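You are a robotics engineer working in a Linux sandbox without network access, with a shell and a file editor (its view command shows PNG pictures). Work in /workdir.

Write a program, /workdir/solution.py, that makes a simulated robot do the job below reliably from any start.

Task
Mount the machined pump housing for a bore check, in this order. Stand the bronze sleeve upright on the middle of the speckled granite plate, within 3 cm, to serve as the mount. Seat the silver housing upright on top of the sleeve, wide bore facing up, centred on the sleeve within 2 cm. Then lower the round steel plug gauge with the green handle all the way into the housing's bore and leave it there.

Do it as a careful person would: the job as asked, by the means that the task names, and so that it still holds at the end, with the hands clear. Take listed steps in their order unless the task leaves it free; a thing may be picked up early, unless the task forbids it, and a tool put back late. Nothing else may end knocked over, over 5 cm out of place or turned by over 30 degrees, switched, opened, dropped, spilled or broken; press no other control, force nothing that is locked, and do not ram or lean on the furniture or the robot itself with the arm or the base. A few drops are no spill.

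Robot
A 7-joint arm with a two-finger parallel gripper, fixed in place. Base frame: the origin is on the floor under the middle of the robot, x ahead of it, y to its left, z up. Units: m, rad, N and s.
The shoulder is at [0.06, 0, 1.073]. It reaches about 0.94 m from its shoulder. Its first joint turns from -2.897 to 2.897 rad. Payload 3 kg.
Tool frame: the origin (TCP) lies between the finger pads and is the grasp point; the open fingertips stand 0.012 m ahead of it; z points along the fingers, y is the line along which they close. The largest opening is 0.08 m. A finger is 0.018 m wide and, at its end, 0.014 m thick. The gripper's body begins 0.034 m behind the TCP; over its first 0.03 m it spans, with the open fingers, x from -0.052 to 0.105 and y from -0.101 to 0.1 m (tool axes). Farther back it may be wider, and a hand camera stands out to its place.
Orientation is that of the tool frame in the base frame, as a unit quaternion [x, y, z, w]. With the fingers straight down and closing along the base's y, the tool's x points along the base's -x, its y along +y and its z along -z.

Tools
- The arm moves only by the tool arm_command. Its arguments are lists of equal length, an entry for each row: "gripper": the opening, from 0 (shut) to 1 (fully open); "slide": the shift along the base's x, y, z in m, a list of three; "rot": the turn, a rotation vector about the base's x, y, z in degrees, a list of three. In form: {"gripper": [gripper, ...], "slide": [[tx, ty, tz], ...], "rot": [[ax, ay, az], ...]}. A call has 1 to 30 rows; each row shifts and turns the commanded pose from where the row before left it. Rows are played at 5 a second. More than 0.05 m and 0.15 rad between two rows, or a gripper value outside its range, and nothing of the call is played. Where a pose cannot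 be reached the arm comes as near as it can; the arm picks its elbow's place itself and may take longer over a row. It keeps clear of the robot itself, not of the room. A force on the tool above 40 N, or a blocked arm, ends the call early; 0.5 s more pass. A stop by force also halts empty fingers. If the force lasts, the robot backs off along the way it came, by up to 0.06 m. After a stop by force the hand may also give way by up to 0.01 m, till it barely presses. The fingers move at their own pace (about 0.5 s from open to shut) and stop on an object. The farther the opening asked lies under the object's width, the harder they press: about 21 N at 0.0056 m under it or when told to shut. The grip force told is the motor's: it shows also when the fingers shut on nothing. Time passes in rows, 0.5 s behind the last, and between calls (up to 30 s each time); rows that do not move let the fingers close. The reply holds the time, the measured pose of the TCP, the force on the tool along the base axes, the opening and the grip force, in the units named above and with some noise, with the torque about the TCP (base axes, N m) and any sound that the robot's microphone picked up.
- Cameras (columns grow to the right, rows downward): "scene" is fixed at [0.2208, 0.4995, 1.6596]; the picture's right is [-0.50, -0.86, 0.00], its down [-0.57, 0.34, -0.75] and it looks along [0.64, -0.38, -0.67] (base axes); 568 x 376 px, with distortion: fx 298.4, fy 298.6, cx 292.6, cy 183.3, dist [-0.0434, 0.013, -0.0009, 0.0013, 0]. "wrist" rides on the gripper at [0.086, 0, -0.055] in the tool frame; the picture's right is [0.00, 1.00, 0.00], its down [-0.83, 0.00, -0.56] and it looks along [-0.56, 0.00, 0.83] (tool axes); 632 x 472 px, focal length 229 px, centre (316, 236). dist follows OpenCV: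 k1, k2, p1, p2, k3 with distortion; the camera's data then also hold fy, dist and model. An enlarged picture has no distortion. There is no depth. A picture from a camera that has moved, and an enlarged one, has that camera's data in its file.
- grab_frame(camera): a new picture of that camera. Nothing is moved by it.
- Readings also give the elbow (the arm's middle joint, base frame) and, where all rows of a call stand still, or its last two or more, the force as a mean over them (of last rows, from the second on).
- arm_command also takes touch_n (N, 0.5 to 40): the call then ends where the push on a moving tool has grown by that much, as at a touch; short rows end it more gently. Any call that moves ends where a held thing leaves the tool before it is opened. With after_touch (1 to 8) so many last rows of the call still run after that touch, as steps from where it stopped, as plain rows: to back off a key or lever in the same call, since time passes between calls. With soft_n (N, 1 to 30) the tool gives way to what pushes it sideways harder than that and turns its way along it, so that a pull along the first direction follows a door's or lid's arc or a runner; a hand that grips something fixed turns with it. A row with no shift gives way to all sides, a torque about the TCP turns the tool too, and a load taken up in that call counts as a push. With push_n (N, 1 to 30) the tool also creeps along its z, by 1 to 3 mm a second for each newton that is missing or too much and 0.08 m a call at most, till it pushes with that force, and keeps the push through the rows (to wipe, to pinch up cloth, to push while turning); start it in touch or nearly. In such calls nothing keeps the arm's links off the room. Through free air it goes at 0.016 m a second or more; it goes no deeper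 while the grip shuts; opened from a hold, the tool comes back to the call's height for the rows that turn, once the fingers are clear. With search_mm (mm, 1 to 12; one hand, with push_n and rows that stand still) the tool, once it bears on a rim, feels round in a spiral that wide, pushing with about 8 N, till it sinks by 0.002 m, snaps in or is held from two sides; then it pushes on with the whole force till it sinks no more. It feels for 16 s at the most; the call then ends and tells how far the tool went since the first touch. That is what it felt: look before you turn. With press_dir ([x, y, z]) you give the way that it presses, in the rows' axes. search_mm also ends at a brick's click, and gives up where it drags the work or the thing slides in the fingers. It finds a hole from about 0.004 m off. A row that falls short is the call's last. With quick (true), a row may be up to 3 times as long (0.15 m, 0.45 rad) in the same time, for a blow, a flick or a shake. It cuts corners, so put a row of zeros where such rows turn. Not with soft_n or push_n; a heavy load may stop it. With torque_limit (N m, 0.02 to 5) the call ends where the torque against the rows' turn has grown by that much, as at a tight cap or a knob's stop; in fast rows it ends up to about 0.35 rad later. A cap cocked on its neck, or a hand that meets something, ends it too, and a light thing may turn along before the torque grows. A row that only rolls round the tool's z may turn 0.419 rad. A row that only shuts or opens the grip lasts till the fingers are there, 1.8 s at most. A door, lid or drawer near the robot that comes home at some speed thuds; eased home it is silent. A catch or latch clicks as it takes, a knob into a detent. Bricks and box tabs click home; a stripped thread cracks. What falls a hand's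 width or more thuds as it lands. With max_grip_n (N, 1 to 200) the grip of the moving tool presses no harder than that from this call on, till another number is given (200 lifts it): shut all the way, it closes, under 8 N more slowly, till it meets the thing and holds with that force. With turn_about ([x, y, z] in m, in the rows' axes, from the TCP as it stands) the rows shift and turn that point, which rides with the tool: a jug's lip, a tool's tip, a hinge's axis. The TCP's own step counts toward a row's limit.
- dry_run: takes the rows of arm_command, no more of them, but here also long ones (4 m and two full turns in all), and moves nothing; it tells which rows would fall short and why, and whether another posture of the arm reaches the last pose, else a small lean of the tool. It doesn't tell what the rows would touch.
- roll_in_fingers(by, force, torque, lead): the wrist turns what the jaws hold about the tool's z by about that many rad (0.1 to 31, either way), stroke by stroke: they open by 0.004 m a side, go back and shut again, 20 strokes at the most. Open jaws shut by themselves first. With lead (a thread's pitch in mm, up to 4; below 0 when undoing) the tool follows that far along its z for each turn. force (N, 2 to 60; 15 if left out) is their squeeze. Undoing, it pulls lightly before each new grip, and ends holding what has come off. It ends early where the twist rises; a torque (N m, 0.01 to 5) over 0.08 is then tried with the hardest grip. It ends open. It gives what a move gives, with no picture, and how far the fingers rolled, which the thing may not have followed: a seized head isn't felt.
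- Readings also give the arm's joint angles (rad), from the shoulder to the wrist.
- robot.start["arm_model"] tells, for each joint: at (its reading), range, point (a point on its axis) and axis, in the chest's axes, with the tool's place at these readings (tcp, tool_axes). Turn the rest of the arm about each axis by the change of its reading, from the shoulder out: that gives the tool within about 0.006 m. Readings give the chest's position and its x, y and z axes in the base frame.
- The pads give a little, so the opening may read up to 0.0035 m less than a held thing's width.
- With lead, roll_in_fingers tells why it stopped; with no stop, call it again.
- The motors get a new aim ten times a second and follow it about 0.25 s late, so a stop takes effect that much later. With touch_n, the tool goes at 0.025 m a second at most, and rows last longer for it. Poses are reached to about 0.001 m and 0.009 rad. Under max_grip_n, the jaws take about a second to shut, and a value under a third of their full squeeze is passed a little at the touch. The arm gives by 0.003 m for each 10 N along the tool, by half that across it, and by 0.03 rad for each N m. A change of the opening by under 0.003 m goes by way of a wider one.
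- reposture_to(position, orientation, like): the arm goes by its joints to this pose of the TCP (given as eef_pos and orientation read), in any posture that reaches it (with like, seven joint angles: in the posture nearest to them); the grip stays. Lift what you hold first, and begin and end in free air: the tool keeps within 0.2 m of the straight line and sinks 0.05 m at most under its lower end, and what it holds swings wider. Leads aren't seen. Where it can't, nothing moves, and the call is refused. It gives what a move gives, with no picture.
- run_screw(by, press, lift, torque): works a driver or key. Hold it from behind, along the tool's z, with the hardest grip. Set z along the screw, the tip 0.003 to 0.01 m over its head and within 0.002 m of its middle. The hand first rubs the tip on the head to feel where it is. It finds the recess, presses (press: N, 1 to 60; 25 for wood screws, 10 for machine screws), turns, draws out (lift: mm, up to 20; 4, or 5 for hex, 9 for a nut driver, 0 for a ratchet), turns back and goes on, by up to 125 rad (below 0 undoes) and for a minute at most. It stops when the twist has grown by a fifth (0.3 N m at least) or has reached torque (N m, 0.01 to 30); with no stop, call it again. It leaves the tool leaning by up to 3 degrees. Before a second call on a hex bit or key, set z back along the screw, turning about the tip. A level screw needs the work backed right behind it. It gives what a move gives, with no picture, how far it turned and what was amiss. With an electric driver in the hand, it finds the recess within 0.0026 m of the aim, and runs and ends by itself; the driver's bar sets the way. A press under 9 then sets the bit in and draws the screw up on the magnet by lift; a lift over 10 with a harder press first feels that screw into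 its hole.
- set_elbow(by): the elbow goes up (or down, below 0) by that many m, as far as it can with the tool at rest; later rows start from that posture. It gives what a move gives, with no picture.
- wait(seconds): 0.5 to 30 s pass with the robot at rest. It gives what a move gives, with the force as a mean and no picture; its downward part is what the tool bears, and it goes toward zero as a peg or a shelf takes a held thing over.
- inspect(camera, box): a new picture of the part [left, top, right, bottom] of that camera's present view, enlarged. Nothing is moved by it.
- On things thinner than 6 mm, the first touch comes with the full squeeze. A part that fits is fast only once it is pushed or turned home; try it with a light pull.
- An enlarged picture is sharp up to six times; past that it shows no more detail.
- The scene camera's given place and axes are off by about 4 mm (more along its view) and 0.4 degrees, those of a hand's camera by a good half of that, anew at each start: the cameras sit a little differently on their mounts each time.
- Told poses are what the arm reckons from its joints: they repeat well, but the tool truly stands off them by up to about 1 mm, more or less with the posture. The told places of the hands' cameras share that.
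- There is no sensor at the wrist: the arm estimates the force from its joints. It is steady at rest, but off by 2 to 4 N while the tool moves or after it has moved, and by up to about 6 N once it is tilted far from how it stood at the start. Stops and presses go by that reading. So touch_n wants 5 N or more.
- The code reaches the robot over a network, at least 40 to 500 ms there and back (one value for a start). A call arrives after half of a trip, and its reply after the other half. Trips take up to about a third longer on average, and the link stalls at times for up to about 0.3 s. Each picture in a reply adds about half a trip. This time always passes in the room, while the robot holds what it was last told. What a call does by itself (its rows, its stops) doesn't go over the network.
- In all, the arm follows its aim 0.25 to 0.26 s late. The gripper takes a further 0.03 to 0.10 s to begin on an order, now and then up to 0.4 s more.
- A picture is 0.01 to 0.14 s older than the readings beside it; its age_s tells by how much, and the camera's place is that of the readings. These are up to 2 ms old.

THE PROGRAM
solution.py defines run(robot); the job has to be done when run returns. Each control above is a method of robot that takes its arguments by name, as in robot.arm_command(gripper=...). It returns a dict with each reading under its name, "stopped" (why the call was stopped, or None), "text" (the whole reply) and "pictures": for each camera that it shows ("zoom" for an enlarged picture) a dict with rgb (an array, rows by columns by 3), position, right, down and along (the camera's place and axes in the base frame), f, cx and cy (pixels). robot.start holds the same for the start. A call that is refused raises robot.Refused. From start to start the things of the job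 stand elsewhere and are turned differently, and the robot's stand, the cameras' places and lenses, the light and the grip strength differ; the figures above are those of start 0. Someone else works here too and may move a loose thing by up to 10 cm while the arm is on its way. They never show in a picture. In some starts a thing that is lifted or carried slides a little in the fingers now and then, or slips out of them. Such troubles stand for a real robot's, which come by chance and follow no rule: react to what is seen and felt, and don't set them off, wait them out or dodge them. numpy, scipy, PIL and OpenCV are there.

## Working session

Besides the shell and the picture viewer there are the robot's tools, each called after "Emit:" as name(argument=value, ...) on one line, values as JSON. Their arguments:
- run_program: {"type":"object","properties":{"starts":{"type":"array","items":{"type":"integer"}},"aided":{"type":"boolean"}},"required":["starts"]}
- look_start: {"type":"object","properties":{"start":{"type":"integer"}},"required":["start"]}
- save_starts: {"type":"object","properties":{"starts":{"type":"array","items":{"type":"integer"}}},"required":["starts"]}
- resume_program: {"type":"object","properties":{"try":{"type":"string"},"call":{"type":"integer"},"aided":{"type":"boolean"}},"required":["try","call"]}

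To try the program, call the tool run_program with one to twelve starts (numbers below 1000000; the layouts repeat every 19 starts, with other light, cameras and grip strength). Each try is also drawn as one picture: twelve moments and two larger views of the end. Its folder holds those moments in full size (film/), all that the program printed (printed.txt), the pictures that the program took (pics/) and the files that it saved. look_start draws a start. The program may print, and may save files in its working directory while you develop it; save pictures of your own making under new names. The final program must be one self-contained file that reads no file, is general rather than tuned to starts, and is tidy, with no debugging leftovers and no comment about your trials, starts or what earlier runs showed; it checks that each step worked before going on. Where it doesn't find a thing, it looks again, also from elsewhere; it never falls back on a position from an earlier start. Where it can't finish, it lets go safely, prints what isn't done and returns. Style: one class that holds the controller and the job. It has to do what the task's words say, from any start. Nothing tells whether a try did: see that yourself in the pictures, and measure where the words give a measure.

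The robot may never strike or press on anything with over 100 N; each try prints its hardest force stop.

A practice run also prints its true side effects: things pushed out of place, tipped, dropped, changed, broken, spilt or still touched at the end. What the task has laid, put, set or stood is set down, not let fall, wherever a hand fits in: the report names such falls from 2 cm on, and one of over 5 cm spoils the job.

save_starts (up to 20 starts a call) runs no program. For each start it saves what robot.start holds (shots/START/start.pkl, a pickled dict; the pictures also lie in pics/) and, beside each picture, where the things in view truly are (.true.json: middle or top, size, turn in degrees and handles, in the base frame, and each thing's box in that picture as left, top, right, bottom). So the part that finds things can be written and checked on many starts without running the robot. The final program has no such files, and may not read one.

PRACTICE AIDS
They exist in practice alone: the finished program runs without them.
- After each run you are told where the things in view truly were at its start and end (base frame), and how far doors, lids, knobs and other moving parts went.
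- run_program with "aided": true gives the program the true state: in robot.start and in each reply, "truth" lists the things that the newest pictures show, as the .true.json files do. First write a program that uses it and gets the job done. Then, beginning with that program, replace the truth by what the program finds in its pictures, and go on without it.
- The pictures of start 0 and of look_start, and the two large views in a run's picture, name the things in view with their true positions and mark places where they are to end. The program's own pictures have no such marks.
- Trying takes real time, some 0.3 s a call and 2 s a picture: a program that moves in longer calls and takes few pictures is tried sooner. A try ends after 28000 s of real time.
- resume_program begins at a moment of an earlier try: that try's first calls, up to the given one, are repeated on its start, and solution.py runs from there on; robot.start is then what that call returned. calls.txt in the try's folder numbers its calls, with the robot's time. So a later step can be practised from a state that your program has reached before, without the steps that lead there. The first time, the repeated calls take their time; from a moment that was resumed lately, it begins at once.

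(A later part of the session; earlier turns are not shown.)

```bash
cd /workdir && wc -l solution.py && sed -n 1,420p solution.py
```

```text
778 solution.py
"""Stand the sleeve on the granite plate, seat the pump housing on it and lower the plug gauge in.

Everything is found with the wrist camera. A thing is described by its foot (the middle of its
underside) and its yaw. A step that goes wrong raises RuntimeError; the hand is then freed, the
bench is looked at again and the job goes on from the first step that doesn't hold.
"""
from types import SimpleNamespace

import cv2
import numpy as np
from scipy import ndimage
from scipy.optimize import least_squares
from scipy.spatial.transform import Rotation

UP = np.array([0.0, 0.0, 1.0])

# The robot.
SHOULDER = np.array([0.06, 0.0, 1.073])
WRIST_LENGTH, WRIST_OFFSET, ARM_SPAN = 0.207, 0.088, 0.70
FULL_OPENING = 0.08
PAD_MIDDLE, PAD_SPACING = np.array([-0.0012, 0.0, 0.0033]), 0.092
FINGER_ROW = 290

# The bench and the parts.
BENCH = 0.9
PLATE_SIZE = np.array([0.2, 0.3, 0.05])
PLATE_TOP = BENCH + PLATE_SIZE[2]
SLEEVE = SimpleNamespace(height=0.054, radius=0.037, depth=0.02, opening=0.08, width=0.074, touch=5)
HOUSING = SimpleNamespace(height=0.088, radius=0.072, depth=0.021, opening=0.036, width=0.012, touch=12)
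GAUGE = SimpleNamespace(height=0.125, radius=0.037, depth=0.025, opening=0.056, width=0.0205, touch=8)
PARTS = {"sleeve": SLEEVE, "housing": HOUSING, "gauge": GAUGE}
SLEEVE_TOP = PLATE_TOP + SLEEVE.height
RIM_RADII, WALL_RADIUS, BORE_DEPTH = (0.037, 0.047), 0.0425, 0.052
BOLT_RADIUS, BOLT_ANGLES = 0.045, np.radians([34, 124, 209, 297, 329])
FREE_WALL_ANGLES = np.radians([45, 55, 135, 145])
DISC_HEIGHT, HANDLE_RADIUS = 0.024, 0.0103

# The job.
STEPS = ("the sleeve stands on the middle of the plate", "the housing is seated on the sleeve",
         "the gauge is all the way in the bore")
CLEARANCE = 0.028
ROUNDS = 14


# Geometry

def heading(angle):
    """Level unit vector(s) at the given angle(s) about the vertical."""
    return np.stack([np.cos(angle), np.sin(angle), np.zeros_like(angle, float)], -1)


def wrap(angle, period=2 * np.pi):
    return (angle + period / 2) % period - period / 2


def at_height(point, z):
    return np.array([point[0], point[1], z])


def bearing(point):
    return np.arctan2(point[1] - SHOULDER[1], point[0] - SHOULDER[0])


def apart(a, b):
    """Distance seen from above."""
    return np.linalg.norm((np.asarray(a) - b)[..., :2], axis=-1)


def circle(radius, z, count=36, phase=0.0):
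    return radius * heading(phase + np.arange(count) * 2 * np.pi / count) + z * UP


def level_grid(centre, half, step):
    ticks = np.arange(-round(half / step), round(half / step) + 1) * step
    x, y = np.meshgrid(ticks, ticks)
    return np.dstack([x, y, 0 * x]) + centre


def turned(points, yaw):
    return points @ Rotation.from_euler("z", yaw).as_matrix().T


def support(plate, points):
    """Height of the surface under the points."""
    local = turned(points - plate.foot, -plate.yaw)[..., :2]
    return np.where((np.abs(local) < PLATE_SIZE[:2] / 2).all(-1), PLATE_TOP, BENCH)


def upper_points(name, thing):
    """Points along a thing's upper edges, to keep clear of."""
    if name == "plate":
        return turned(level_grid(UP, 0.5, 0.05).reshape(-1, 3) * PLATE_SIZE, thing.yaw) + thing.foot
    edges = {"sleeve": [(SLEEVE.radius, SLEEVE.height)],
             "housing": [(RIM_RADII[1], HOUSING.height), (HOUSING.radius, HOUSING.height - 0.012)],
             "gauge": [(HANDLE_RADIUS, GAUGE.height), (GAUGE.radius, DISC_HEIGHT)]}[name]
    return np.vstack([circle(*edge) for edge in edges]) + thing.foot


def tool_frame(yaw, lean):
    """Fingers down and leaning forward along the yaw, with the camera behind them."""
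    return Rotation.from_euler("ZY", [yaw, np.pi - lean])


def least_lean(position, yaw):
    """The smallest forward lean with which the arm reaches a position."""
    leans = np.radians(np.arange(60))
    fingers = np.outer(np.sin(leans), heading(yaw)) - np.outer(np.cos(leans), UP)
    wrist = position - WRIST_LENGTH * fingers - SHOULDER
    along, across = (wrist * fingers).sum(1), np.linalg.norm(np.cross(wrist, fingers), axis=1)
    reached = np.hypot(along, across - WRIST_OFFSET) < ARM_SPAN
    return leans[reached.argmax() if reached.any() else -1]


def hand_gap(position, rotation, opening, points):
    """Least distance from the open hand to the points; below 0 where it would hit one."""
    local = rotation.inv().apply(points - position)
    local[:, 1] = np.abs(local[:, 1])
    boxes = (([-0.01, opening / 2, -1], [0.01, opening / 2 + 0.02, 0.012]),
             ([-0.052, -1, -1], [0.105, 0.101, -0.034]))
    return min(np.maximum(low - local, local - high).max(1).min() for low, high in boxes)


# Pictures

def project(view, points):
    """Pixels of base-frame points; those behind the camera land far outside the picture."""
    offset = points - view.position
    depth = np.maximum(offset @ view.axes[2], 1e-4)[..., None]
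    return np.clip(view.centre + view.f * (offset @ view.axes[:2].T) / depth, -1e4, 1e4)


def unproject(view, pixels, z):
    """Where the rays through the pixels meet the level plane at height z."""
    ray = (pixels - view.centre) / view.f @ view.axes[:2] + view.axes[2]
    return view.position + ray * (z - view.position[2]) / np.minimum(ray[..., 2:], -1e-3)


def sample(view, image, points):
    """Values of an image of this view at a 2-D array of base-frame points."""
    pixels = project(view, points).astype(np.float32)
    return cv2.remap(image.astype(np.float32), pixels, None, cv2.INTER_LINEAR, borderMode=cv2.BORDER_REPLICATE)


def blur(image, sigma):
    return cv2.GaussianBlur(image, (0, 0), sigma)


def shade(view):
    return np.log(view.colours.mean(2))


def bronze_mask(view):
    red, green, blue = cv2.split(blur(view.colours, 0.7))
    return (red > 1.3 * blue) & (red - green > 0.25 * (red - blue)) & (green > 0.95 * blue)


def green_mask(view):
    red, green, blue = cv2.split(blur(view.colours, 0.7))
    return (green > 1.25 * red) & (green > 1.1 * blue)


def filled(view, pixels):
    """Mask of the convex hull of some pixels."""
    mask = np.zeros(view.colours.shape[:2], np.uint8)
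    return cv2.fillConvexPoly(mask, cv2.convexHull(np.round(pixels).astype(np.int32)), 1) > 0


def outlines(mask, least_area):
    """Outer contours of a mask's largest patches."""
    mask = cv2.morphologyEx(mask.astype(np.uint8), cv2.MORPH_CLOSE, np.ones((5, 5), np.uint8))
    contours, _ = cv2.findContours(mask, cv2.RETR_EXTERNAL, cv2.CHAIN_APPROX_NONE)
    areas = [cv2.contourArea(cv2.convexHull(contour)) for contour in contours]
    return [contours[i][:, 0] for i in np.argsort(areas)[::-1][:5] if areas[i] > least_area]


def overlap(view, outline, corners):
    """How well a convex body's silhouette and a patch agree, from 0 to 1."""
    body, patch = filled(view, project(view, corners)), filled(view, outline)
    return (body & patch).sum() / (body | patch).sum()


def fit_silhouette(view, outline, shape, guess):
    """Parameters with which a convex body, shape(parameters) -> corners, follows a contour."""
    rows, columns = view.colours.shape[:2]
    pixels = outline[((outline > 1) & (outline < [columns - 2, rows - 2])).all(1)]
    if len(pixels) < 12:
        return np.array(guess)

    def gaps(parameters):
        corners = project(view, shape(parameters))
        corners = corners[cv2.convexHull(corners.astype(np.float32), returnPoints=False)[:, 0]]
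        normals = (np.roll(corners, -1, 0) - corners) @ [[0, -1], [1, 0]]
        normals /= np.linalg.norm(normals, axis=1, keepdims=True) + 1e-9
        return (pixels @ normals.T - (corners * normals).sum(1)).max(1) + 0.5

    for loss in ("soft_l1", "cauchy"):
        guess = least_squares(gaps, guess, loss=loss, f_scale=0.5 + 0.002 * len(outline), x_scale="jac",
                              max_nfev=25).x
    return guess


def fit_end(view, outline, z, radius, far, sides=72):
    """Middle and yaw of a standing prism's end at height z, from the near or far edge of its patch."""
    points = unproject(view, outline, z)
    outward = apart(points, view.position) * (1 if far else -1)
    tip = points[outward.argmax()]
    edge = points[outward > outward.max() - 0.8 * radius]
    guess = tip + (view.position - tip) / max(apart(tip, view.position), 1e-6) * (radius if far else -radius)
    sector = 2 * np.pi / sides

    def gaps(parameters):
        x, y = (edge[:, :2] - parameters[:2]).T
        askew = wrap(np.arctan2(y, x) - parameters[2] - sector / 2, sector)
        return np.hypot(x, y) * np.cos(askew) - radius * np.cos(sector / 2)

    best = min((least_squares(gaps, [*guess[:2], yaw], loss="soft_l1", f_scale=0.0003, x_scale=[1, 1, 100])
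                for yaw in np.arange(3) * sector / 3), key=lambda fit: fit.cost)
    return at_height(best.x, z), best.x[2]


def pad_offset(view, position, rotation):
    """How far from their true place the camera sees the open finger pads (tool axes), or None."""
    brightness = blur(view.colours.mean(2), 0.8)
    middles, areas = [], []
    for side in (-1, 1):
        column, row = project(view, position + rotation.apply([0.004, side * PAD_SPACING / 2, 0])).astype(int)
        window = brightness[row - 50:row + 50, column - 45:column + 45]
        dark = window < np.percentile(window, [5, 60]) @ [0.6, 0.4]
        patches, _ = ndimage.label(ndimage.binary_opening(dark, np.ones((3, 3))))
        pad = np.argwhere(patches == patches[50, 45])[:, ::-1]
        middles.append(pad.mean(0) + [column - 45, row - 50])
        areas.append(len(pad))
    if max(areas) > min(1.15 * min(areas), 3000):
        return None
    depth = PAD_SPACING * view.f / np.linalg.norm(middles[0] - middles[1])
    ray = (np.mean(middles, 0) - view.centre) / view.f @ view.axes[:2] + view.axes[2]
    return rotation.inv().apply(view.position + depth * ray - position) - PAD_MIDDLE


# Finding things

def find_plate(view, near, spread, hidden=None):
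    """Match the plate's outline to the speckled area; hidden: corners of a body that may cover it."""
    step = 0.004
    grid = level_grid(at_height(near, PLATE_TOP), spread + 0.2, step / 2)
    top = sample(view, shade(view), grid)
    gy, gx = np.gradient(np.clip(blur(top, 0.7) - blur(top, 2), -0.08, 0.08))
    xx, xy, yy = blur(gx * gx, 3), blur(gx * gy, 3), blur(gy * gy, 3)
    grain = np.sqrt(np.maximum((xx + yy) / 2 - np.hypot((xx - yy) / 2, xy), 0))
    seen = ~ndimage.binary_dilation(bronze_mask(view), iterations=6, border_value=1)
    seen[FINGER_ROW:] = False
    if hidden is not None:
        seen &= ~filled(view, project(view, hidden))
    votes = (np.clip((grain - 0.013) / 0.005, -1, 1) * sample(view, seen, grid))[::2, ::2]
    box = np.vstack([circle(0.5 ** 0.5, z, 4, np.pi / 4) for z in (0, 1)]) * PLATE_SIZE
    found = []
    for yaw in np.radians(np.arange(0, 180, 3)):
        corners = unproject(view, project(view, turned(box, yaw) + at_height(near, BENCH)), PLATE_TOP)
        cells = np.round(((corners - near)[:, :2] / step + 60) * 16).astype(np.int32)
        pattern = cv2.fillConvexPoly(np.zeros((121, 121), np.float32), cv2.convexHull(cells), 1, shift=4)
        match = cv2.filter2D(votes, -1, pattern, borderType=cv2.BORDER_CONSTANT)
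        foot = at_height(grid[::2, ::2].reshape(-1, 3)[match.argmax()], BENCH)
        found.append((match.max(), SimpleNamespace(foot=foot, yaw=yaw, score=match.max() / pattern.sum())))
    plate = max(found, key=lambda pair: pair[0])[1]
    return plate if plate.score > 0.35 else None


def find_sleeves(view, plate):
    """Bronze patches shaped like the standing sleeve."""
    body = np.vstack([circle(SLEEVE.radius, z) for z in (0, SLEEVE.height)])
    for outline in outlines(bronze_mask(view), 150):
        for z in (BENCH, PLATE_TOP):
            guess = unproject(view, (outline.min(0) + outline.max(0)) / 2, z + SLEEVE.height / 2)
            foot = at_height(fit_silhouette(view, outline, lambda xy: body + at_height(xy, z), guess[:2]), z)
            if support(plate, foot) == z:
                yield SimpleNamespace(foot=foot, yaw=0.0, score=overlap(view, outline, body + foot))


def find_gauges(view, plate):
    """Green patches shaped like the standing gauge's eight-sided handle."""
    for outline in outlines(green_mask(view), 40):
        for z in (BENCH, PLATE_TOP):
            top, yaw = fit_end(view, outline, z + GAUGE.height, HANDLE_RADIUS, far=True, sides=8)
            foot = at_height(top, z)
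            handle = np.vstack([circle(HANDLE_RADIUS, h, 8, yaw) for h in (DISC_HEIGHT, GAUGE.height)])
            if support(plate, foot) == z:
                yield SimpleNamespace(foot=foot, yaw=yaw, score=overlap(view, outline, handle + foot))


def handle_top(view, axis, low):
    """Height at which the green handle ends on the vertical through a point, or None."""
    heights = low + np.arange(0, 0.13, 0.0005)
    green = sample(view, green_mask(view), (at_height(axis, 0) + np.outer(heights, UP))[None])[0] > 0.5
    if green.sum() < 30:
        return None
    end = heights[green][-1]
    return end - HANDLE_RADIUS * abs(view.position[2] - end) / apart(view.position, axis)


def rim_votes(view, centre, spread, step=0.002):
    """For each point of a level grid, how well edges follow both circles of the rim round it."""
    grid = level_grid(centre, spread + RIM_RADII[1], step)
    gy, gx = np.gradient(blur(sample(view, shade(view), grid), 0.7))
    power = gx * gx + gy * gy + 0.012 ** 2
    straight, slanted = (gx * gx - gy * gy) / power, 2 * gx * gy / power
    x, y, _ = np.moveaxis(level_grid(0, RIM_RADII[1] + 2 * step, step), 2, 0)
    votes = []
    for radius in RIM_RADII:
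        band = np.exp(-((np.hypot(x, y) - radius) / step) ** 2 + 2j * np.arctan2(y, x))
        band /= np.abs(band).sum()
        votes.append(cv2.filter2D(straight, -1, band.real) + cv2.filter2D(slanted, -1, band.imag))
    return grid, np.sqrt(np.clip(votes, 0, 1).prod(0))


def fit_rim(view, centre):
    """The rim's middle, refined on the edges of its two circles."""
    image = blur(np.log(view.colours), 0.8)
    spokes, radii = np.tile(circle(1, 0, 120), (2, 1)), np.repeat(RIM_RADII, 120)
    for window in (0.004, 0.002, 0.0012):
        steps = np.linspace(-window, window, 33)
        points = centre + (radii[:, None] + steps)[..., None] * spokes[:, None]
        slope = np.linalg.norm(np.gradient(sample(view, image, points), steps, axis=1), axis=2)
        peak = slope.argmax(1)
        sharp = (peak > 0) & (peak < 32) & (slope.max(1) > 25)
        if sharp.sum() < 20:
            break
        edge = points[np.arange(len(peak)), peak][sharp]
        fit = least_squares(lambda xy: apart(edge[:, :2], xy) - radii[sharp], centre[:2], loss="cauchy",
                            f_scale=window / 6, x_scale=0.001)
        centre = at_height(fit.x, centre[2])
    return centre


def bolt_pattern(view, centre):
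    """The housing's yaw from the bolt holes in its rim, and the share of them that is seen."""
    angles = np.radians(np.arange(360))
    radii = BOLT_RADIUS + np.linspace(-0.001, 0.001, 5)
    ring = sample(view, shade(view), centre + radii[:, None, None] * heading(angles)).mean(0)
    ring = ndimage.uniform_filter1d(ring, 3, mode="wrap")
    holes = np.clip((ndimage.median_filter(ring, 15, mode="wrap") - ring) / 0.25, 0, 1)
    match = np.mean([np.roll(holes, -round(np.degrees(angle))) for angle in BOLT_ANGLES], 0)
    match = ndimage.uniform_filter1d(match, 3, mode="wrap")
    return angles[match.argmax()], match.max()


def find_housings(view, plate):
    """Level rims like the housing's: on the bench, on the plate or on the sleeve."""
    for z in (BENCH, PLATE_TOP, SLEEVE_TOP):
        rim = z + HOUSING.height
        middle = unproject(view, np.array(view.colours.shape[1::-1]) / 2, rim)
        grid, votes = rim_votes(view, middle, min(0.7, 500 / view.f * np.linalg.norm(middle - view.position)))
        votes[support(plate, grid) != min(z, PLATE_TOP)] = 0
        for _ in range(3):
            peak = grid.reshape(-1, 3)[votes.argmax()]
            if votes.max() > 0.25:
                centre = fit_rim(view, peak)
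                yaw, holes = bolt_pattern(view, centre)
                yield SimpleNamespace(foot=at_height(centre, z), yaw=yaw, score=(votes.max() + holes) / 2)
            votes[apart(grid, peak) < 0.03] = 0


FINDERS = {"sleeve": (find_sleeves, 0.85), "housing": (find_housings, 0.55), "gauge": (find_gauges, 0.3)}


def candidates(name, view, plate, doubt=1.0):
    """What may be the named part in a view, best first; a doubt under 1 lets weaker matches pass."""
    finder, least = FINDERS[name]
    return sorted((thing for thing in finder(view, plate) if thing.score > least * doubt),
                  key=lambda thing: -thing.score)


class BoreCheck:
    """Drives the arm and does the job."""

    def __init__(self, robot):
        self.robot = robot
        self.reply = robot.start
        self.gripper = 1.0
        self.greys, self.camera_offsets = [], []
        self.things = {}
        self.homes = {}
        self.load = None
        self.bad_grips = dict.fromkeys(PARTS, 0)
        self.done = 0

    # Moving

    @property
    def position(self):
        return np.array(self.reply["eef_pos"])

    @property
    def rotation(self):
        return Rotation.from_quat(self.reply["orientation"])

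    def play(self, slides, turns, **options):
        """Play rows; raises if the load is lost on the way."""
        self.reply = self.robot.arm_command(gripper=[self.gripper] * len(slides), slide=np.array(slides).tolist(),
                                            rot=np.degrees(turns).tolist(), **options)
        if self.load and self.reply["opening"] < self.load.width - 0.005:
            name, self.load = self.load.name, None
            raise RuntimeError(f"the {name} slipped out of the fingers")

    def hold_still(self, rows, **options):
        self.play(np.zeros((rows, 3)), np.zeros((rows, 3)), **options)

    def set_opening(self, opening):
        self.gripper = opening / FULL_OPENING
        self.hold_still(3)

    def move(self, *poses, step=0.045, **options):
        """Go through (position, rotation) poses on straight legs. True if the last one is reached."""
        path = [(self.position, self.rotation)]
        for position, rotation in poses:
            start, frame = path[-1]
            turn = (rotation * frame.inv()).as_rotvec()
            count = 1 + int(max(np.linalg.norm(position - start) / step, np.linalg.norm(turn) / 0.12))
            path += [(start + share * (position - start), Rotation.from_rotvec(share * turn) * frame)
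                     for share in np.arange(1, count + 1) / count]
        for first in range(1, len(path), 30):
```

```bash
cd /workdir && sed -n 420,900p solution.py
```

```text
        for first in range(1, len(path), 30):
            positions, rotations = zip((self.position, self.rotation), *path[first:first + 30])
            self.play(np.diff(positions, axis=0),
                      [(after * before.inv()).as_rotvec() for before, after in zip(rotations, rotations[1:])],
                      **options)
            if (self.reply["stopped"] or np.linalg.norm(self.position - positions[-1]) > 0.004
                    or (self.rotation * rotations[-1].inv()).magnitude() > 0.04):
                return False
        return True

    def lower(self, z, touch, step=0.02):
        """Go straight down to a height. True if nothing is met on the way."""
        for _ in range(4):
            before = self.position
            if self.move((at_height(before, z), self.rotation), step=step, touch_n=touch):
                return True
            if before[2] - self.position[2] < 0.003 or self.position[2] < z + 0.004:
                break
        return False

    def obstacles(self, but=None):
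        return np.vstack([BENCH * UP] + [upper_points(name, thing) for name, thing in self.things.items()
                                         if name != but])

    def travel(self, position, rotation):
        """Take the empty hand to a pose, passing over all that stands on the bench."""
        height = max(self.obstacles()[:, 2].max(), BENCH + GAUGE.height) + 0.06
        start, end = (at_height(point, max(point[2], height)) for point in (self.position, position))
        for _ in range(2):
            if self.move((start, self.rotation), (end, rotation), (position, rotation)):
                return
            self.unwind(bearing(position))
            start = self.position
        raise RuntimeError("the arm can't get there")

    def unwind(self, angle):
        """Bring the arm into an easy posture, high over the bench."""
        rest = at_height(SHOULDER, 1.3) + 0.5 * heading(bearing(self.position))
        self.move((self.position + 0.03 * UP, self.rotation), (rest, self.rotation))
        self.reply = self.robot.reposture_to(
            position=(at_height(SHOULDER, 1.3) + 0.5 * heading(angle)).tolist(),
            orientation=tool_frame(angle, 0).as_quat().tolist(), like=[angle, -0.3, 0, 1.7, 0, 1.4, 0])

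    def carry(self, foot, yaw):
        """Bring the load's foot over a point, no higher than it takes to clear what is in the way."""
        load, shares = self.load, np.linspace(0, 1, 13)
        end = tool_frame(yaw, load.lean)
        turn = (end * self.rotation.inv()).as_rotvec()
        rotations = Rotation.from_rotvec(np.outer(shares, turn)) * self.rotation
        start = self.position - self.rotation.apply(load.grip)
        feet = start + np.outer(shares, foot - start)
        grips = rotations.apply(load.grip)
        points = self.obstacles(but=load.name)
        under_load = apart(feet[:, None], points) < PARTS[load.name].radius + 0.035
        under_hand = apart((feet + grips)[:, None], points) < 0.16
        floor = np.maximum(np.where(under_load, points[:, 2], BENCH + 0.02),
                           np.where(under_hand, points[:, 2] - grips[:, 2:], BENCH)).max(1) + CLEARANCE
        floor[-1] = max(floor[-1], foot[2])
        feet[:, 2] = (floor - apart(feet[:, None], feet)).max(1)
        legs = [(position, rotations[i]) for i, position in enumerate(feet + grips)]
        if not self.move(*legs, step=0.02):
            raise RuntimeError(f"the arm was held up with the {load.name}")

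    # Looking

    def view_of(self, reply, camera):
        """A picture with the colour cast and the error of the camera's mounting taken out."""
        picture = reply["pictures"][camera]
        rgb = picture["rgb"].astype(np.float32) + 8
        view = SimpleNamespace(position=np.array(picture["position"]), f=picture["f"], colours=rgb,
                               axes=np.array([picture[axis] for axis in ("right", "down", "along")]),
                               centre=np.array([picture["cx"], picture["cy"]]) - 0.5)
        if camera == "wrist" and self.gripper == 1:
            self.greys.append(np.median(rgb[:FINGER_ROW], (0, 1)))
            offset = pad_offset(view, self.position, self.rotation)
            if offset is not None and np.linalg.norm(offset) < 0.012:
                self.camera_offsets.append(offset)
        if self.camera_offsets:
            view.position -= self.rotation.apply(np.median(self.camera_offsets, 0))
        view.colours = rgb / np.median(self.greys, 0)
        return view

    def look(self):
        return self.view_of(self.robot.grab_frame(camera="wrist"), "wrist")

    def zoom(self, view, foot, radius, height):
        """An enlarged picture of an upright cylinder of space."""
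        pixels = project(view, np.vstack([circle(radius, z) for z in (0, height)]) + foot)
        size = np.array(view.colours.shape[1::-1])
        low = np.clip(pixels.min(0), 0, size - 40)
        box = np.r_[low, np.clip(pixels.max(0), low + 40, size)].astype(int).tolist()
        return self.view_of(self.robot.inspect(camera="wrist", box=box), "zoom")

    def look_at(self, point, back, above):
        """Take a picture with the open hand above a point and somewhat short of it."""
        yaw = bearing(point)
        position = point - min(back, apart(point, SHOULDER) - 0.33) * heading(yaw) + above * UP
        self.gripper = 1.0
        self.travel(position, tool_frame(yaw, least_lean(position, yaw)))
        return self.look()

    def spot(self, name, view):
        """Find a part in a view and make sure of it in an enlarged picture. None if it isn't there."""
        plate, part = self.things["plate"], PARTS[name]
        for guess in candidates(name, view, plate, doubt=0.6)[:3]:
            found = candidates(name, self.zoom(view, guess.foot, part.radius + 0.025, part.height + 0.01), plate)
            if found:
                self.things[name] = found[0]
                return found[0]
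        return None

    def survey(self, names):
        """Look over the bench, from one side after another, until the named things are found."""
        missing = list(names)
        ahead = np.clip(bearing(self.position), -1, 1)
        for swing, distance in ((0, 0.5), (0, 0.45), (0.5, 0.5), (-0.5, 0.5), (0, 0.65), (0, 0.35), (1, 0.45),
                                (-1, 0.45), (1.8, 0.45), (-1.8, 0.45)):
            if self.things:
                ahead = np.mean([bearing(thing.foot) for thing in self.things.values()])
            middle = at_height(SHOULDER, BENCH) + (distance + 0.1) * heading(np.clip(ahead + swing, -2, 2))
            view = self.look_at(middle, 0.1, 0.41)
            if "plate" in missing:
                guess = find_plate(view, middle, 0.5)
                plate = guess and find_plate(view, guess.foot, 0.05)
                if plate:
                    self.things["plate"] = plate
                if not plate or plate.score < 0.8:
                    continue
                missing.remove("plate")
            missing = [name for name in missing if not self.spot(name, view)]
            if not missing:
                return
        if "plate" in missing or len(missing) == len(names):
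            raise RuntimeError("not found: " + ", ".join(missing))

    def examine(self, name):
        """Look at a part from close above; search the bench if it isn't where it was."""
        for _ in range(4):
            if name not in self.things:
                self.survey([name])
            expected = self.things[name].foot
            view = self.look_at(expected, 0.035, PARTS[name].height + 0.11)
            thing = self.spot(name, view)
            if not thing:
                del self.things[name]
            elif apart(thing.foot, expected) < 0.03:
                return thing
        raise RuntimeError(f"no clear view of the {name}")

    def handle_end(self):
        """How far the held gauge's handle stands over the tool."""
        top = handle_top(self.look(), self.position, self.position[2] - 0.08)
        if top is None:
            raise RuntimeError("the handle isn't seen between the fingers")
        return top - self.position[2]

    def review(self):
        """Look at the plate from the side and count the steps that hold."""
        plate = self.things["plate"]
        view = self.look_at(plate.foot, 0.22, 0.35)
        stack = np.vstack([circle(HOUSING.radius, z) for z in (SLEEVE_TOP, SLEEVE_TOP + HOUSING.height)])
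        plate = find_plate(view, plate.foot, 0.12, hidden=stack + at_height(plate.foot, 0))
        if not plate:
            self.survey(["plate"])
            raise RuntimeError("the plate wasn't where it had been")
        self.things["plate"] = plate
        view = self.zoom(view, at_height(plate.foot, PLATE_TOP), 0.085, 0.26)
        bronze = outlines(bronze_mask(view), 400)
        if not bronze:
            return 0
        sleeve, _ = fit_end(view, bronze[0], PLATE_TOP, SLEEVE.radius, far=False)
        housing = next((thing for thing in candidates("housing", view, plate) if thing.foot[2] == SLEEVE_TOP), None)
        if not housing:
            standing = any(apart(thing.foot, sleeve) < 0.01 for thing in candidates("sleeve", view, plate))
            if standing:
                self.things["sleeve"] = SimpleNamespace(foot=sleeve, yaw=0.0)
            print("sleeve", standing, apart(sleeve, plate.foot))
            return int(standing and apart(sleeve, plate.foot) < 0.018)
        self.things.update(sleeve=SimpleNamespace(foot=sleeve, yaw=0.0), housing=housing)
        rim = SLEEVE_TOP + HOUSING.height
        top = handle_top(view, housing.foot, rim + 0.02)
        if top:
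            self.things["gauge"] = SimpleNamespace(foot=at_height(housing.foot, top - GAUGE.height), yaw=0.0)
        print("stack", apart(sleeve, plate.foot), apart(sleeve, housing.foot), top and rim - top + GAUGE.height)
        if apart(sleeve, plate.foot) > 0.027:
            return 0
        if apart(housing.foot, sleeve) > (0.018 if top else 0.012):
            return 1
        return 3 if top and top - GAUGE.height < rim - BORE_DEPTH + 0.003 else 2

    # Handling

    def plan_grip(self, name, goal):
        """Choose a grip that is clear of the other things and in reach both here and at the goal."""
        thing, part = self.things[name], PARTS[name]
        ahead, points = bearing(thing.foot), self.obstacles(but=name)
        if name == "housing":
            ways = [(wall + side, WALL_RADIUS * heading(wall))
                    for wall in thing.yaw + FREE_WALL_ANGLES for side in (-np.pi / 2, np.pi / 2)]
        elif name == "gauge":
            ways = [(thing.yaw + (flat + 0.5) * np.pi / 4, np.zeros(3)) for flat in range(8)]
        else:
            ways = [(ahead + swing, np.zeros(3)) for swing in np.radians(np.arange(-90, 91, 15))]
        plans = []
        for yaw, offset in ways:
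            swing = abs(wrap(yaw - ahead))
            offset = offset + (part.height - part.depth) * UP
            position = thing.foot + offset
            there = goal + turned(offset, bearing(goal) - yaw)
            lean = max(least_lean(point + rise * UP, angle) for point, angle in ((position, yaw), (there, bearing(goal)))
                       for rise in (0, 0.06))
            rotation = tool_frame(yaw, lean)
            crowding = max(0, 0.015 - hand_gap(position, rotation, part.opening, points))
            if swing < 1.8 and lean < 0.7:
                plans.append(SimpleNamespace(name=name, lean=lean, rotation=rotation, offset=offset,
                                             cost=lean + 0.25 * swing + 30 * crowding))
        if not plans:
            raise RuntimeError(f"the {name} is out of reach")
        return sorted(plans, key=lambda plan: plan.cost)[self.bad_grips[name] % min(3, len(plans))]

    def pick(self, name, goal):
        """Grip a part where it stands, checking at the last moment that it is still there."""
        part = PARTS[name]
        for _ in range(4):
            thing = self.examine(name)
            plan = self.plan_grip(name, goal)
            self.gripper = part.opening / FULL_OPENING
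            ready = thing.foot + plan.offset + (part.depth + 0.03) * UP
            self.travel(at_height(ready, max(ready[2], BENCH + GAUGE.height + 0.02)), plan.rotation)
            self.lower(ready[2], touch=8)
            seen = candidates(name, self.look(), self.things["plate"], doubt=0.7)
            if any(apart(other.foot, thing.foot) < 0.006 for other in seen):
                break
            if seen:
                self.things[name] = seen[0]
        else:
            raise RuntimeError(f"the {name} doesn't stay in place")
        self.homes.setdefault(name, thing.foot)
        self.move((ready, plan.rotation))
        self.lower(ready[2] - part.depth - 0.03, touch=7)
        if self.position[2] < thing.foot[2] + part.height - 0.012:
            self.set_opening(0)
            if abs(self.reply["opening"] - part.width) < 0.004:
                plan.width, plan.origin, plan.yaw = self.reply["opening"], thing.foot, plan.rotation.as_euler("ZYX")[0] + np.pi
                plan.grip = plan.rotation.inv().apply(at_height(plan.offset, self.position[2] - thing.foot[2]))
                self.load = plan
                return
            self.set_opening(part.opening)
        self.bad_grips[name] += 1
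        raise RuntimeError(f"no proper grip on the {name}")

    def release(self, foot):
        """Open the hand and draw it straight up, clear of the part that now stands at this foot."""
        name, self.load = self.load.name, None
        self.things[name] = SimpleNamespace(foot=foot, yaw=0.0)
        self.set_opening(PARTS[name].opening)
        self.move((self.position + 0.05 * UP, self.rotation), step=0.015)

    def set_down(self, foot, yaw):
        """Stand the load at a place and let go once it is borne."""
        self.carry(foot, yaw)
        rest = (foot + self.rotation.apply(self.load.grip))[2]
        self.lower(rest + 0.003, PARTS[self.load.name].touch, step=0.004)
        if self.lower(rest - 0.012, PARTS[self.load.name].touch, step=0.003) or self.position[2] > rest + 0.03:
            raise RuntimeError(f"the {self.load.name} found no footing")
        self.release(foot)

    def free_hand(self):
        """Put back whatever is held."""
        for _ in range(2):
            try:
                if self.load:
                    self.set_down(self.load.origin, self.load.yaw)
            except (RuntimeError, self.robot.Refused) as trouble:
                print("While putting back:", trouble)
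        if self.load:
            self.lower(BENCH, PARTS[self.load.name].touch, step=0.004)
            self.release(self.position - self.rotation.apply(self.load.grip))
        self.move((self.position + 0.04 * UP, self.rotation), step=0.02)

    def unstack(self, *names):
        """Take those of the named parts that are on the stack back to where they came from."""
        for name in names:
            if name in self.homes and name in self.things and self.things[name].foot[2] > PLATE_TOP + 0.01:
                self.pick(name, self.homes[name])
                self.set_down(self.homes[name], bearing(self.homes[name]))

    # The steps

    def stand_sleeve(self):
        self.unstack("gauge", "housing")
        middle = at_height(self.things["plate"].foot, PLATE_TOP)
        yaw = bearing(middle)
        self.pick("sleeve", middle)
        self.carry(middle - 0.05 * heading(yaw) + 0.08 * UP, yaw)
        plate = find_plate(self.look(), middle, 0.12)
        if not plate:
            raise RuntimeError("the plate isn't in view")
        if apart(plate.foot, middle) > 0.025:
            self.things["plate"], middle = plate, at_height(plate.foot, PLATE_TOP)
        self.set_down(middle, yaw)

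    def seat_housing(self):
        self.unstack("gauge")
        seat = at_height(self.things["sleeve"].foot, SLEEVE_TOP)
        yaw = bearing(seat)
        self.pick("housing", seat)
        beside = -2 * at_height(tool_frame(yaw, self.load.lean).apply(self.load.grip), 0)
        self.carry(seat + beside - 0.02 * heading(yaw), yaw)
        sleeve = self.spot("sleeve", self.look())
        if not sleeve or apart(sleeve.foot, self.things["plate"].foot) > 0.022:
            raise RuntimeError("the sleeve has left its place")
        self.set_down(at_height(sleeve.foot, SLEEVE_TOP), yaw)

    def lower_gauge(self):
        rim = SLEEVE_TOP + HOUSING.height
        mouth = at_height(self.things["housing"].foot, rim)
        yaw = bearing(mouth)
        self.pick("gauge", mouth)
        gripped = self.handle_end()
        left = heading(yaw + np.pi / 2)
        beside = np.copysign(0.11, (self.position - mouth) @ left) * left
        self.carry(mouth + beside - 0.02 * heading(yaw), yaw)
        view = self.look()
        housing = self.spot("housing", view)
        if not housing or housing.foot[2] != SLEEVE_TOP or apart(housing.foot, mouth) > 0.02:
            raise RuntimeError("the housing has left its place")
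        self.carry(housing.foot, yaw)
        self.lower(rim + self.rotation.apply(self.load.grip)[2] - BORE_DEPTH - 0.005, touch=6, step=0.003)
        hang = self.rotation.apply(self.load.grip)[2] + gripped - self.handle_end()
        print("hang", hang, self.position)
        for _ in range(5):
            depth = rim - (self.position[2] - hang)
            print("depth", depth)
            if depth > BORE_DEPTH - 0.003:
                self.release(at_height(housing.foot, rim - BORE_DEPTH))
                return
            self.hold_still(5, push_n=10, search_mm=5 if depth < 0.004 else 2, press_dir=[0, 0, -1])
        raise RuntimeError("the gauge doesn't go in")

    def run(self):
        for _ in range(ROUNDS):
            try:
                if "plate" not in self.things:
                    self.survey(["plate", *PARTS])
                else:
                    self.done = self.review()
                if self.done == len(STEPS):
                    break
                (self.stand_sleeve, self.seat_housing, self.lower_gauge)[self.done]()
            except (RuntimeError, self.robot.Refused) as trouble:
                print("Setback:", trouble)
                self.free_hand()
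        for number, step in enumerate(STEPS):
            print("Done:" if number < self.done else "NOT done:", step)


def run(robot):
    BoreCheck(robot).run()
```

```bash
cd /workdir && ls runs | tail -30; cat runs/018_start43/printed.txt; cat dev/t1.py; cat dev/util.py
```

```text
013_start14
014_start10
014_start13
014_start15
014_start16
014_start17
014_start18
014_start4
014_start5
014_start6
014_start7
014_start8
014_start9
015_start16
016_start19
016_start20
016_start35
017_start35
018_start38
018_start39
018_start40
018_start41
018_start42
018_start43
018_start44
018_start45
018_start46
018_start47
018_start48
018_start49
sleeve True 0.004343164765327764
stack 0.004084350590985808 0.002343247727740379 None
Setback: the arm can't get there
stack 0.0038795972585459275 0.00232659435633303 None
Setback: the arm can't get there
stack 0.004005638037232172 0.0023455925320938274 None
Setback: the arm can't get there
stack 0.004273858630947177 0.002308509145381122 None
Setback: the arm can't get there
stack 0.004106665159877275 0.0021105674233317 None
Setback: the arm can't get there
stack 0.003933378910695771 0.002206778476725565 None
Setback: the arm can't get there
stack 0.0039101427602081205 0.0021819780278048593 None
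Setback: the arm can't get there
stack 0.003799724685583418 0.002217658311803156 None
Setback: the arm can't get there
stack 0.0037325613127116805 0.002359677530943674 None
Setback: the arm can't get there
stack 0.003822470442975622 0.0023789073013988607 None
Setback: the arm can't get there
stack 0.0038385671321701617 0.002143837549985065 None
Setback: the arm can't get there
stack 0.003859829770652838 0.002167747381471717 None
Setback: the arm can't get there
Done: the sleeve stands on the middle of the plate
Done: the housing is seated on the sleeve
NOT done: the gauge is all the way in the bore
import sys,time; sys.path[:0]=['/workdir','/workdir/dev']
from util import logs,tc,tbore,sheet
from solution import *
np.set_printoptions(suppress=True,precision=1,linewidth=250,floatmode='fixed',sign=' ')
def views(pattern=('009_*','014_*')):
    L=logs(pattern); L.pop('014_start16',None)
    for k,l in L.items():
        c=BoreCheck(SimpleNamespace(start=None))
        for e in l:
            c.gripper=1.0 if e['opening']>.079 else 0
            r=dict(eef_pos=e['p'],orientation=e['q'],pictures=dict(wrist=e['wrist'],zoom=e['zoom']))
            c.reply=r; e['w']=c.view_of(r,'wrist'); e['z']=e['zoom'] and c.view_of(r,'zoom'); e['R']=c.rotation
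        t=l[1]['truth']['granite surface plate']; plate=SimpleNamespace(foot=at_height(t['centre'],BENCH),yaw=np.radians(t['yaw']))
        yield k,l,plate,c
N={'sleeve':'bronze sleeve','housing':'machined pump housing','gauge':'plug gauge'}
if __name__=='__main__':
  print(tool_frame(.3,.2).as_quat()*100,(Rotation.from_euler('z',.3)*Rotation.from_euler('y',-.2)*Rotation.from_quat([0,1,0,0])).as_quat()*100)
  for k,l,plate,c in views():
    print(k,len(c.camera_offsets),np.median(c.camera_offsets,0)*1000,np.std(c.camera_offsets,0)*1000)
    for name in N:
        out='   '+name.ljust(8)
        for e in l:
            if e['tag'] in('survey1',name,name+'_low'):
                P=tbore(e) if name=='housing' else tc(e,N[name]); t=time.time()
                r=candidates(name,e['z'] or e['w'],plate,.3)
                if not r: out+=' | none'; continue
                per=45 if name=='gauge' else 360
                dy=wrap(np.degrees(r[0].yaw)-e['truth'][N[name]]['yaw'],per) if name!='sleeve' else 0
                out+=f" | {e['R'].inv().apply(at_height(r[0].foot-P,0))[:2]*1000} {dy:3.0f} {r[0].score:.2f} {r[1].score if len(r)>1 else 0:.2f}"
        print(out)
import numpy as np, json, cv2, glob
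from PIL import Image
def load(path):
    c=json.load(open(path.replace('.png','.json')))
    c={k:(np.array(v) if isinstance(v,list) else v) for k,v in c.items()}
    c['rgb']=np.array(Image.open(path).convert('RGB'))
    return c
def project(c,P):
    d=np.asarray(P,float)-c['position']
    z=d@c['along']; x=d@c['right']/z; y=d@c['down']/z
    if c.get('dist') is not None:
        k1,k2,p1,p2,k3=c['dist']; r2=x*x+y*y; s=1+k1*r2+k2*r2*r2+k3*r2**3
        x,y=x*s+2*p1*x*y+p2*(r2+2*x*x), y*s+p1*(r2+2*y*y)+2*p2*x*y
    return np.stack([c['cx']+c['f']*x,c['cy']+c.get('fy',c['f'])*y],-1)
def rect(c,ctr,z,half,res):
    a=np.arange(-half,half,res)
    X,Y=np.meshgrid(ctr[0]+a,ctr[1]-a)
    uv=project(c,np.stack([X,Y,np.full_like(X,z)],-1)).astype(np.float32)
    return cv2.remap(c['rgb'],uv[...,0],uv[...,1],cv2.INTER_LINEAR)
def sheet(ims,cols,path):
    h=max(i.shape[0] for i in ims); w=max(i.shape[1] for i in ims)
    rows=(len(ims)+cols-1)//cols
    S=np.zeros((rows*h,cols*w,3),np.uint8)
    for k,i in enumerate(ims):
        if i.ndim==2: i=np.dstack([i]*3)
        S[(k//cols)*h:(k//cols)*h+i.shape[0],(k%cols)*w:(k%cols)*w+i.shape[1]]=i
    Image.fromarray(S).save(path)
import pickle
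def logs(pattern=('009_*','014_*')):
    out={}
    for p in pattern:
        for d in sorted(glob.glob('/workdir/runs/'+p)):
            try: out[d.split('/')[-1]]=pickle.load(open(d+'/log.pkl','rb'))
            except FileNotFoundError: pass
    return out
def prep(e):
    w=dict(e['wrist']); g=np.median(w['rgb'][:300].reshape(-1,3),0).astype(np.float32)+8
    w['grey']=g; z=None
    if e.get('zoom') is not None: z=dict(e['zoom']); z['grey']=g
    return w,z
def tc(e,n): return np.array(e['truth'][n]['centre'])
def tbore(e):
    h=e['truth']['machined pump housing']; y=np.radians(h['yaw']+110)
    b=e['truth'].get("No 2 housing's bore")
    p=np.array(h['centre'])+.0028*np.array([np.cos(y),np.sin(y),0])
    if b and np.hypot(*(np.array(b['top'])-p)[:2])<.002: p=(p+np.array(b['top']))/2
    return np.array([p[0],p[1],h['foot_top_z'][1]])
np.set_printoptions(suppress=True,precision=2,linewidth=220)
```

```bash
cd /workdir && head -90 runs/018_start43/calls.txt; ls runs/018_start43/pics | head -60
```

```text
1 2.0 s arm_command
2 2.1 s grab_frame
3 2.8 s inspect
4 3.5 s inspect
5 6.0 s arm_command
6 6.1 s grab_frame
7 6.3 s inspect
8 8.6 s arm_command
9 8.7 s grab_frame
10 8.9 s inspect
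11 10.2 s arm_command
12 13.3 s arm_command
13 13.4 s grab_frame
14 14.3 s arm_command
15 16.9 s arm_command
16 18.4 s arm_command
17 24.8 s arm_command
18 24.9 s grab_frame
19 28.7 s arm_command
20 30.7 s arm_command
21 32.0 s arm_command
22 33.4 s arm_command
23 34.9 s arm_command
24 37.5 s arm_command
25 37.6 s grab_frame
26 37.9 s inspect
27 41.2 s arm_command
28 41.4 s grab_frame
29 41.8 s inspect
30 44.2 s arm_command
31 46.0 s arm_command
32 46.1 s grab_frame
33 47.2 s arm_command
34 49.8 s arm_command
35 51.2 s arm_command
36 55.7 s arm_command
37 55.8 s grab_frame
38 56.0 s inspect
39 59.3 s arm_command
40 61.3 s arm_command
41 62.8 s arm_command
42 64.2 s arm_command
43 65.6 s arm_command
44 67.0 s arm_command
45 69.2 s arm_command
46 69.3 s grab_frame
47 69.6 s inspect
48 73.7 s arm_command
49 73.8 s grab_frame
50 74.0 s inspect
51 75.3 s arm_command
52 76.2 s arm_command
53 78.9 s reposture_to
54 81.7 s arm_command
55 82.5 s arm_command
56 85.2 s reposture_to
57 86.5 s arm_command
58 89.3 s arm_command
59 89.4 s grab_frame
60 89.7 s inspect
61 93.8 s arm_command
62 93.9 s grab_frame
63 94.0 s inspect
64 95.4 s arm_command
65 96.3 s arm_command
66 99.0 s reposture_to
67 101.8 s arm_command
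68 102.5 s arm_command
69 105.2 s reposture_to
70 106.6 s arm_command
71 109.2 s arm_command
72 109.3 s grab_frame
73 109.6 s inspect
74 113.6 s arm_command
75 113.7 s grab_frame
76 113.9 s inspect
77 115.2 s arm_command
78 116.0 s arm_command
79 118.6 s reposture_to
80 121.6 s arm_command
81 122.4 s arm_command
82 125.1 s reposture_to
83 126.3 s arm_command
84 128.9 s arm_command
85 129.1 s grab_frame
86 129.4 s inspect
87 133.2 s arm_command
88 133.3 s grab_frame
89 133.5 s inspect
90 134.9 s arm_command
000_scene.json
000_scene.png
000_wrist.json
000_wrist.png
002_wrist.json
002_wrist.png
003_zoom.json
003_zoom.png
004_zoom.json
004_zoom.png
007_wrist.json
007_wrist.png
008_zoom.json
008_zoom.png
010_wrist.json
010_wrist.png
011_zoom.json
011_zoom.png
015_wrist.json
015_wrist.png
022_wrist.json
022_wrist.png
031_wrist.json
031_wrist.png
032_zoom.json
032_zoom.png
034_wrist.json
034_wrist.png
035_zoom.json
035_zoom.png
039_wrist.json
039_wrist.png
046_wrist.json
046_wrist.png
047_zoom.json
047_zoom.png
057_wrist.json
057_wrist.png
058_zoom.json
058_zoom.png
061_wrist.json
061_wrist.png
062_zoom.json
062_zoom.png
073_wrist.json
073_wrist.png
074_zoom.json
074_zoom.png
077_wrist.json
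077_wrist.png
078_zoom.json
078_zoom.png
089_wrist.json
089_wrist.png
090_zoom.json
090_zoom.png
093_wrist.json
093_wrist.png
094_zoom.json
094_zoom.png
```

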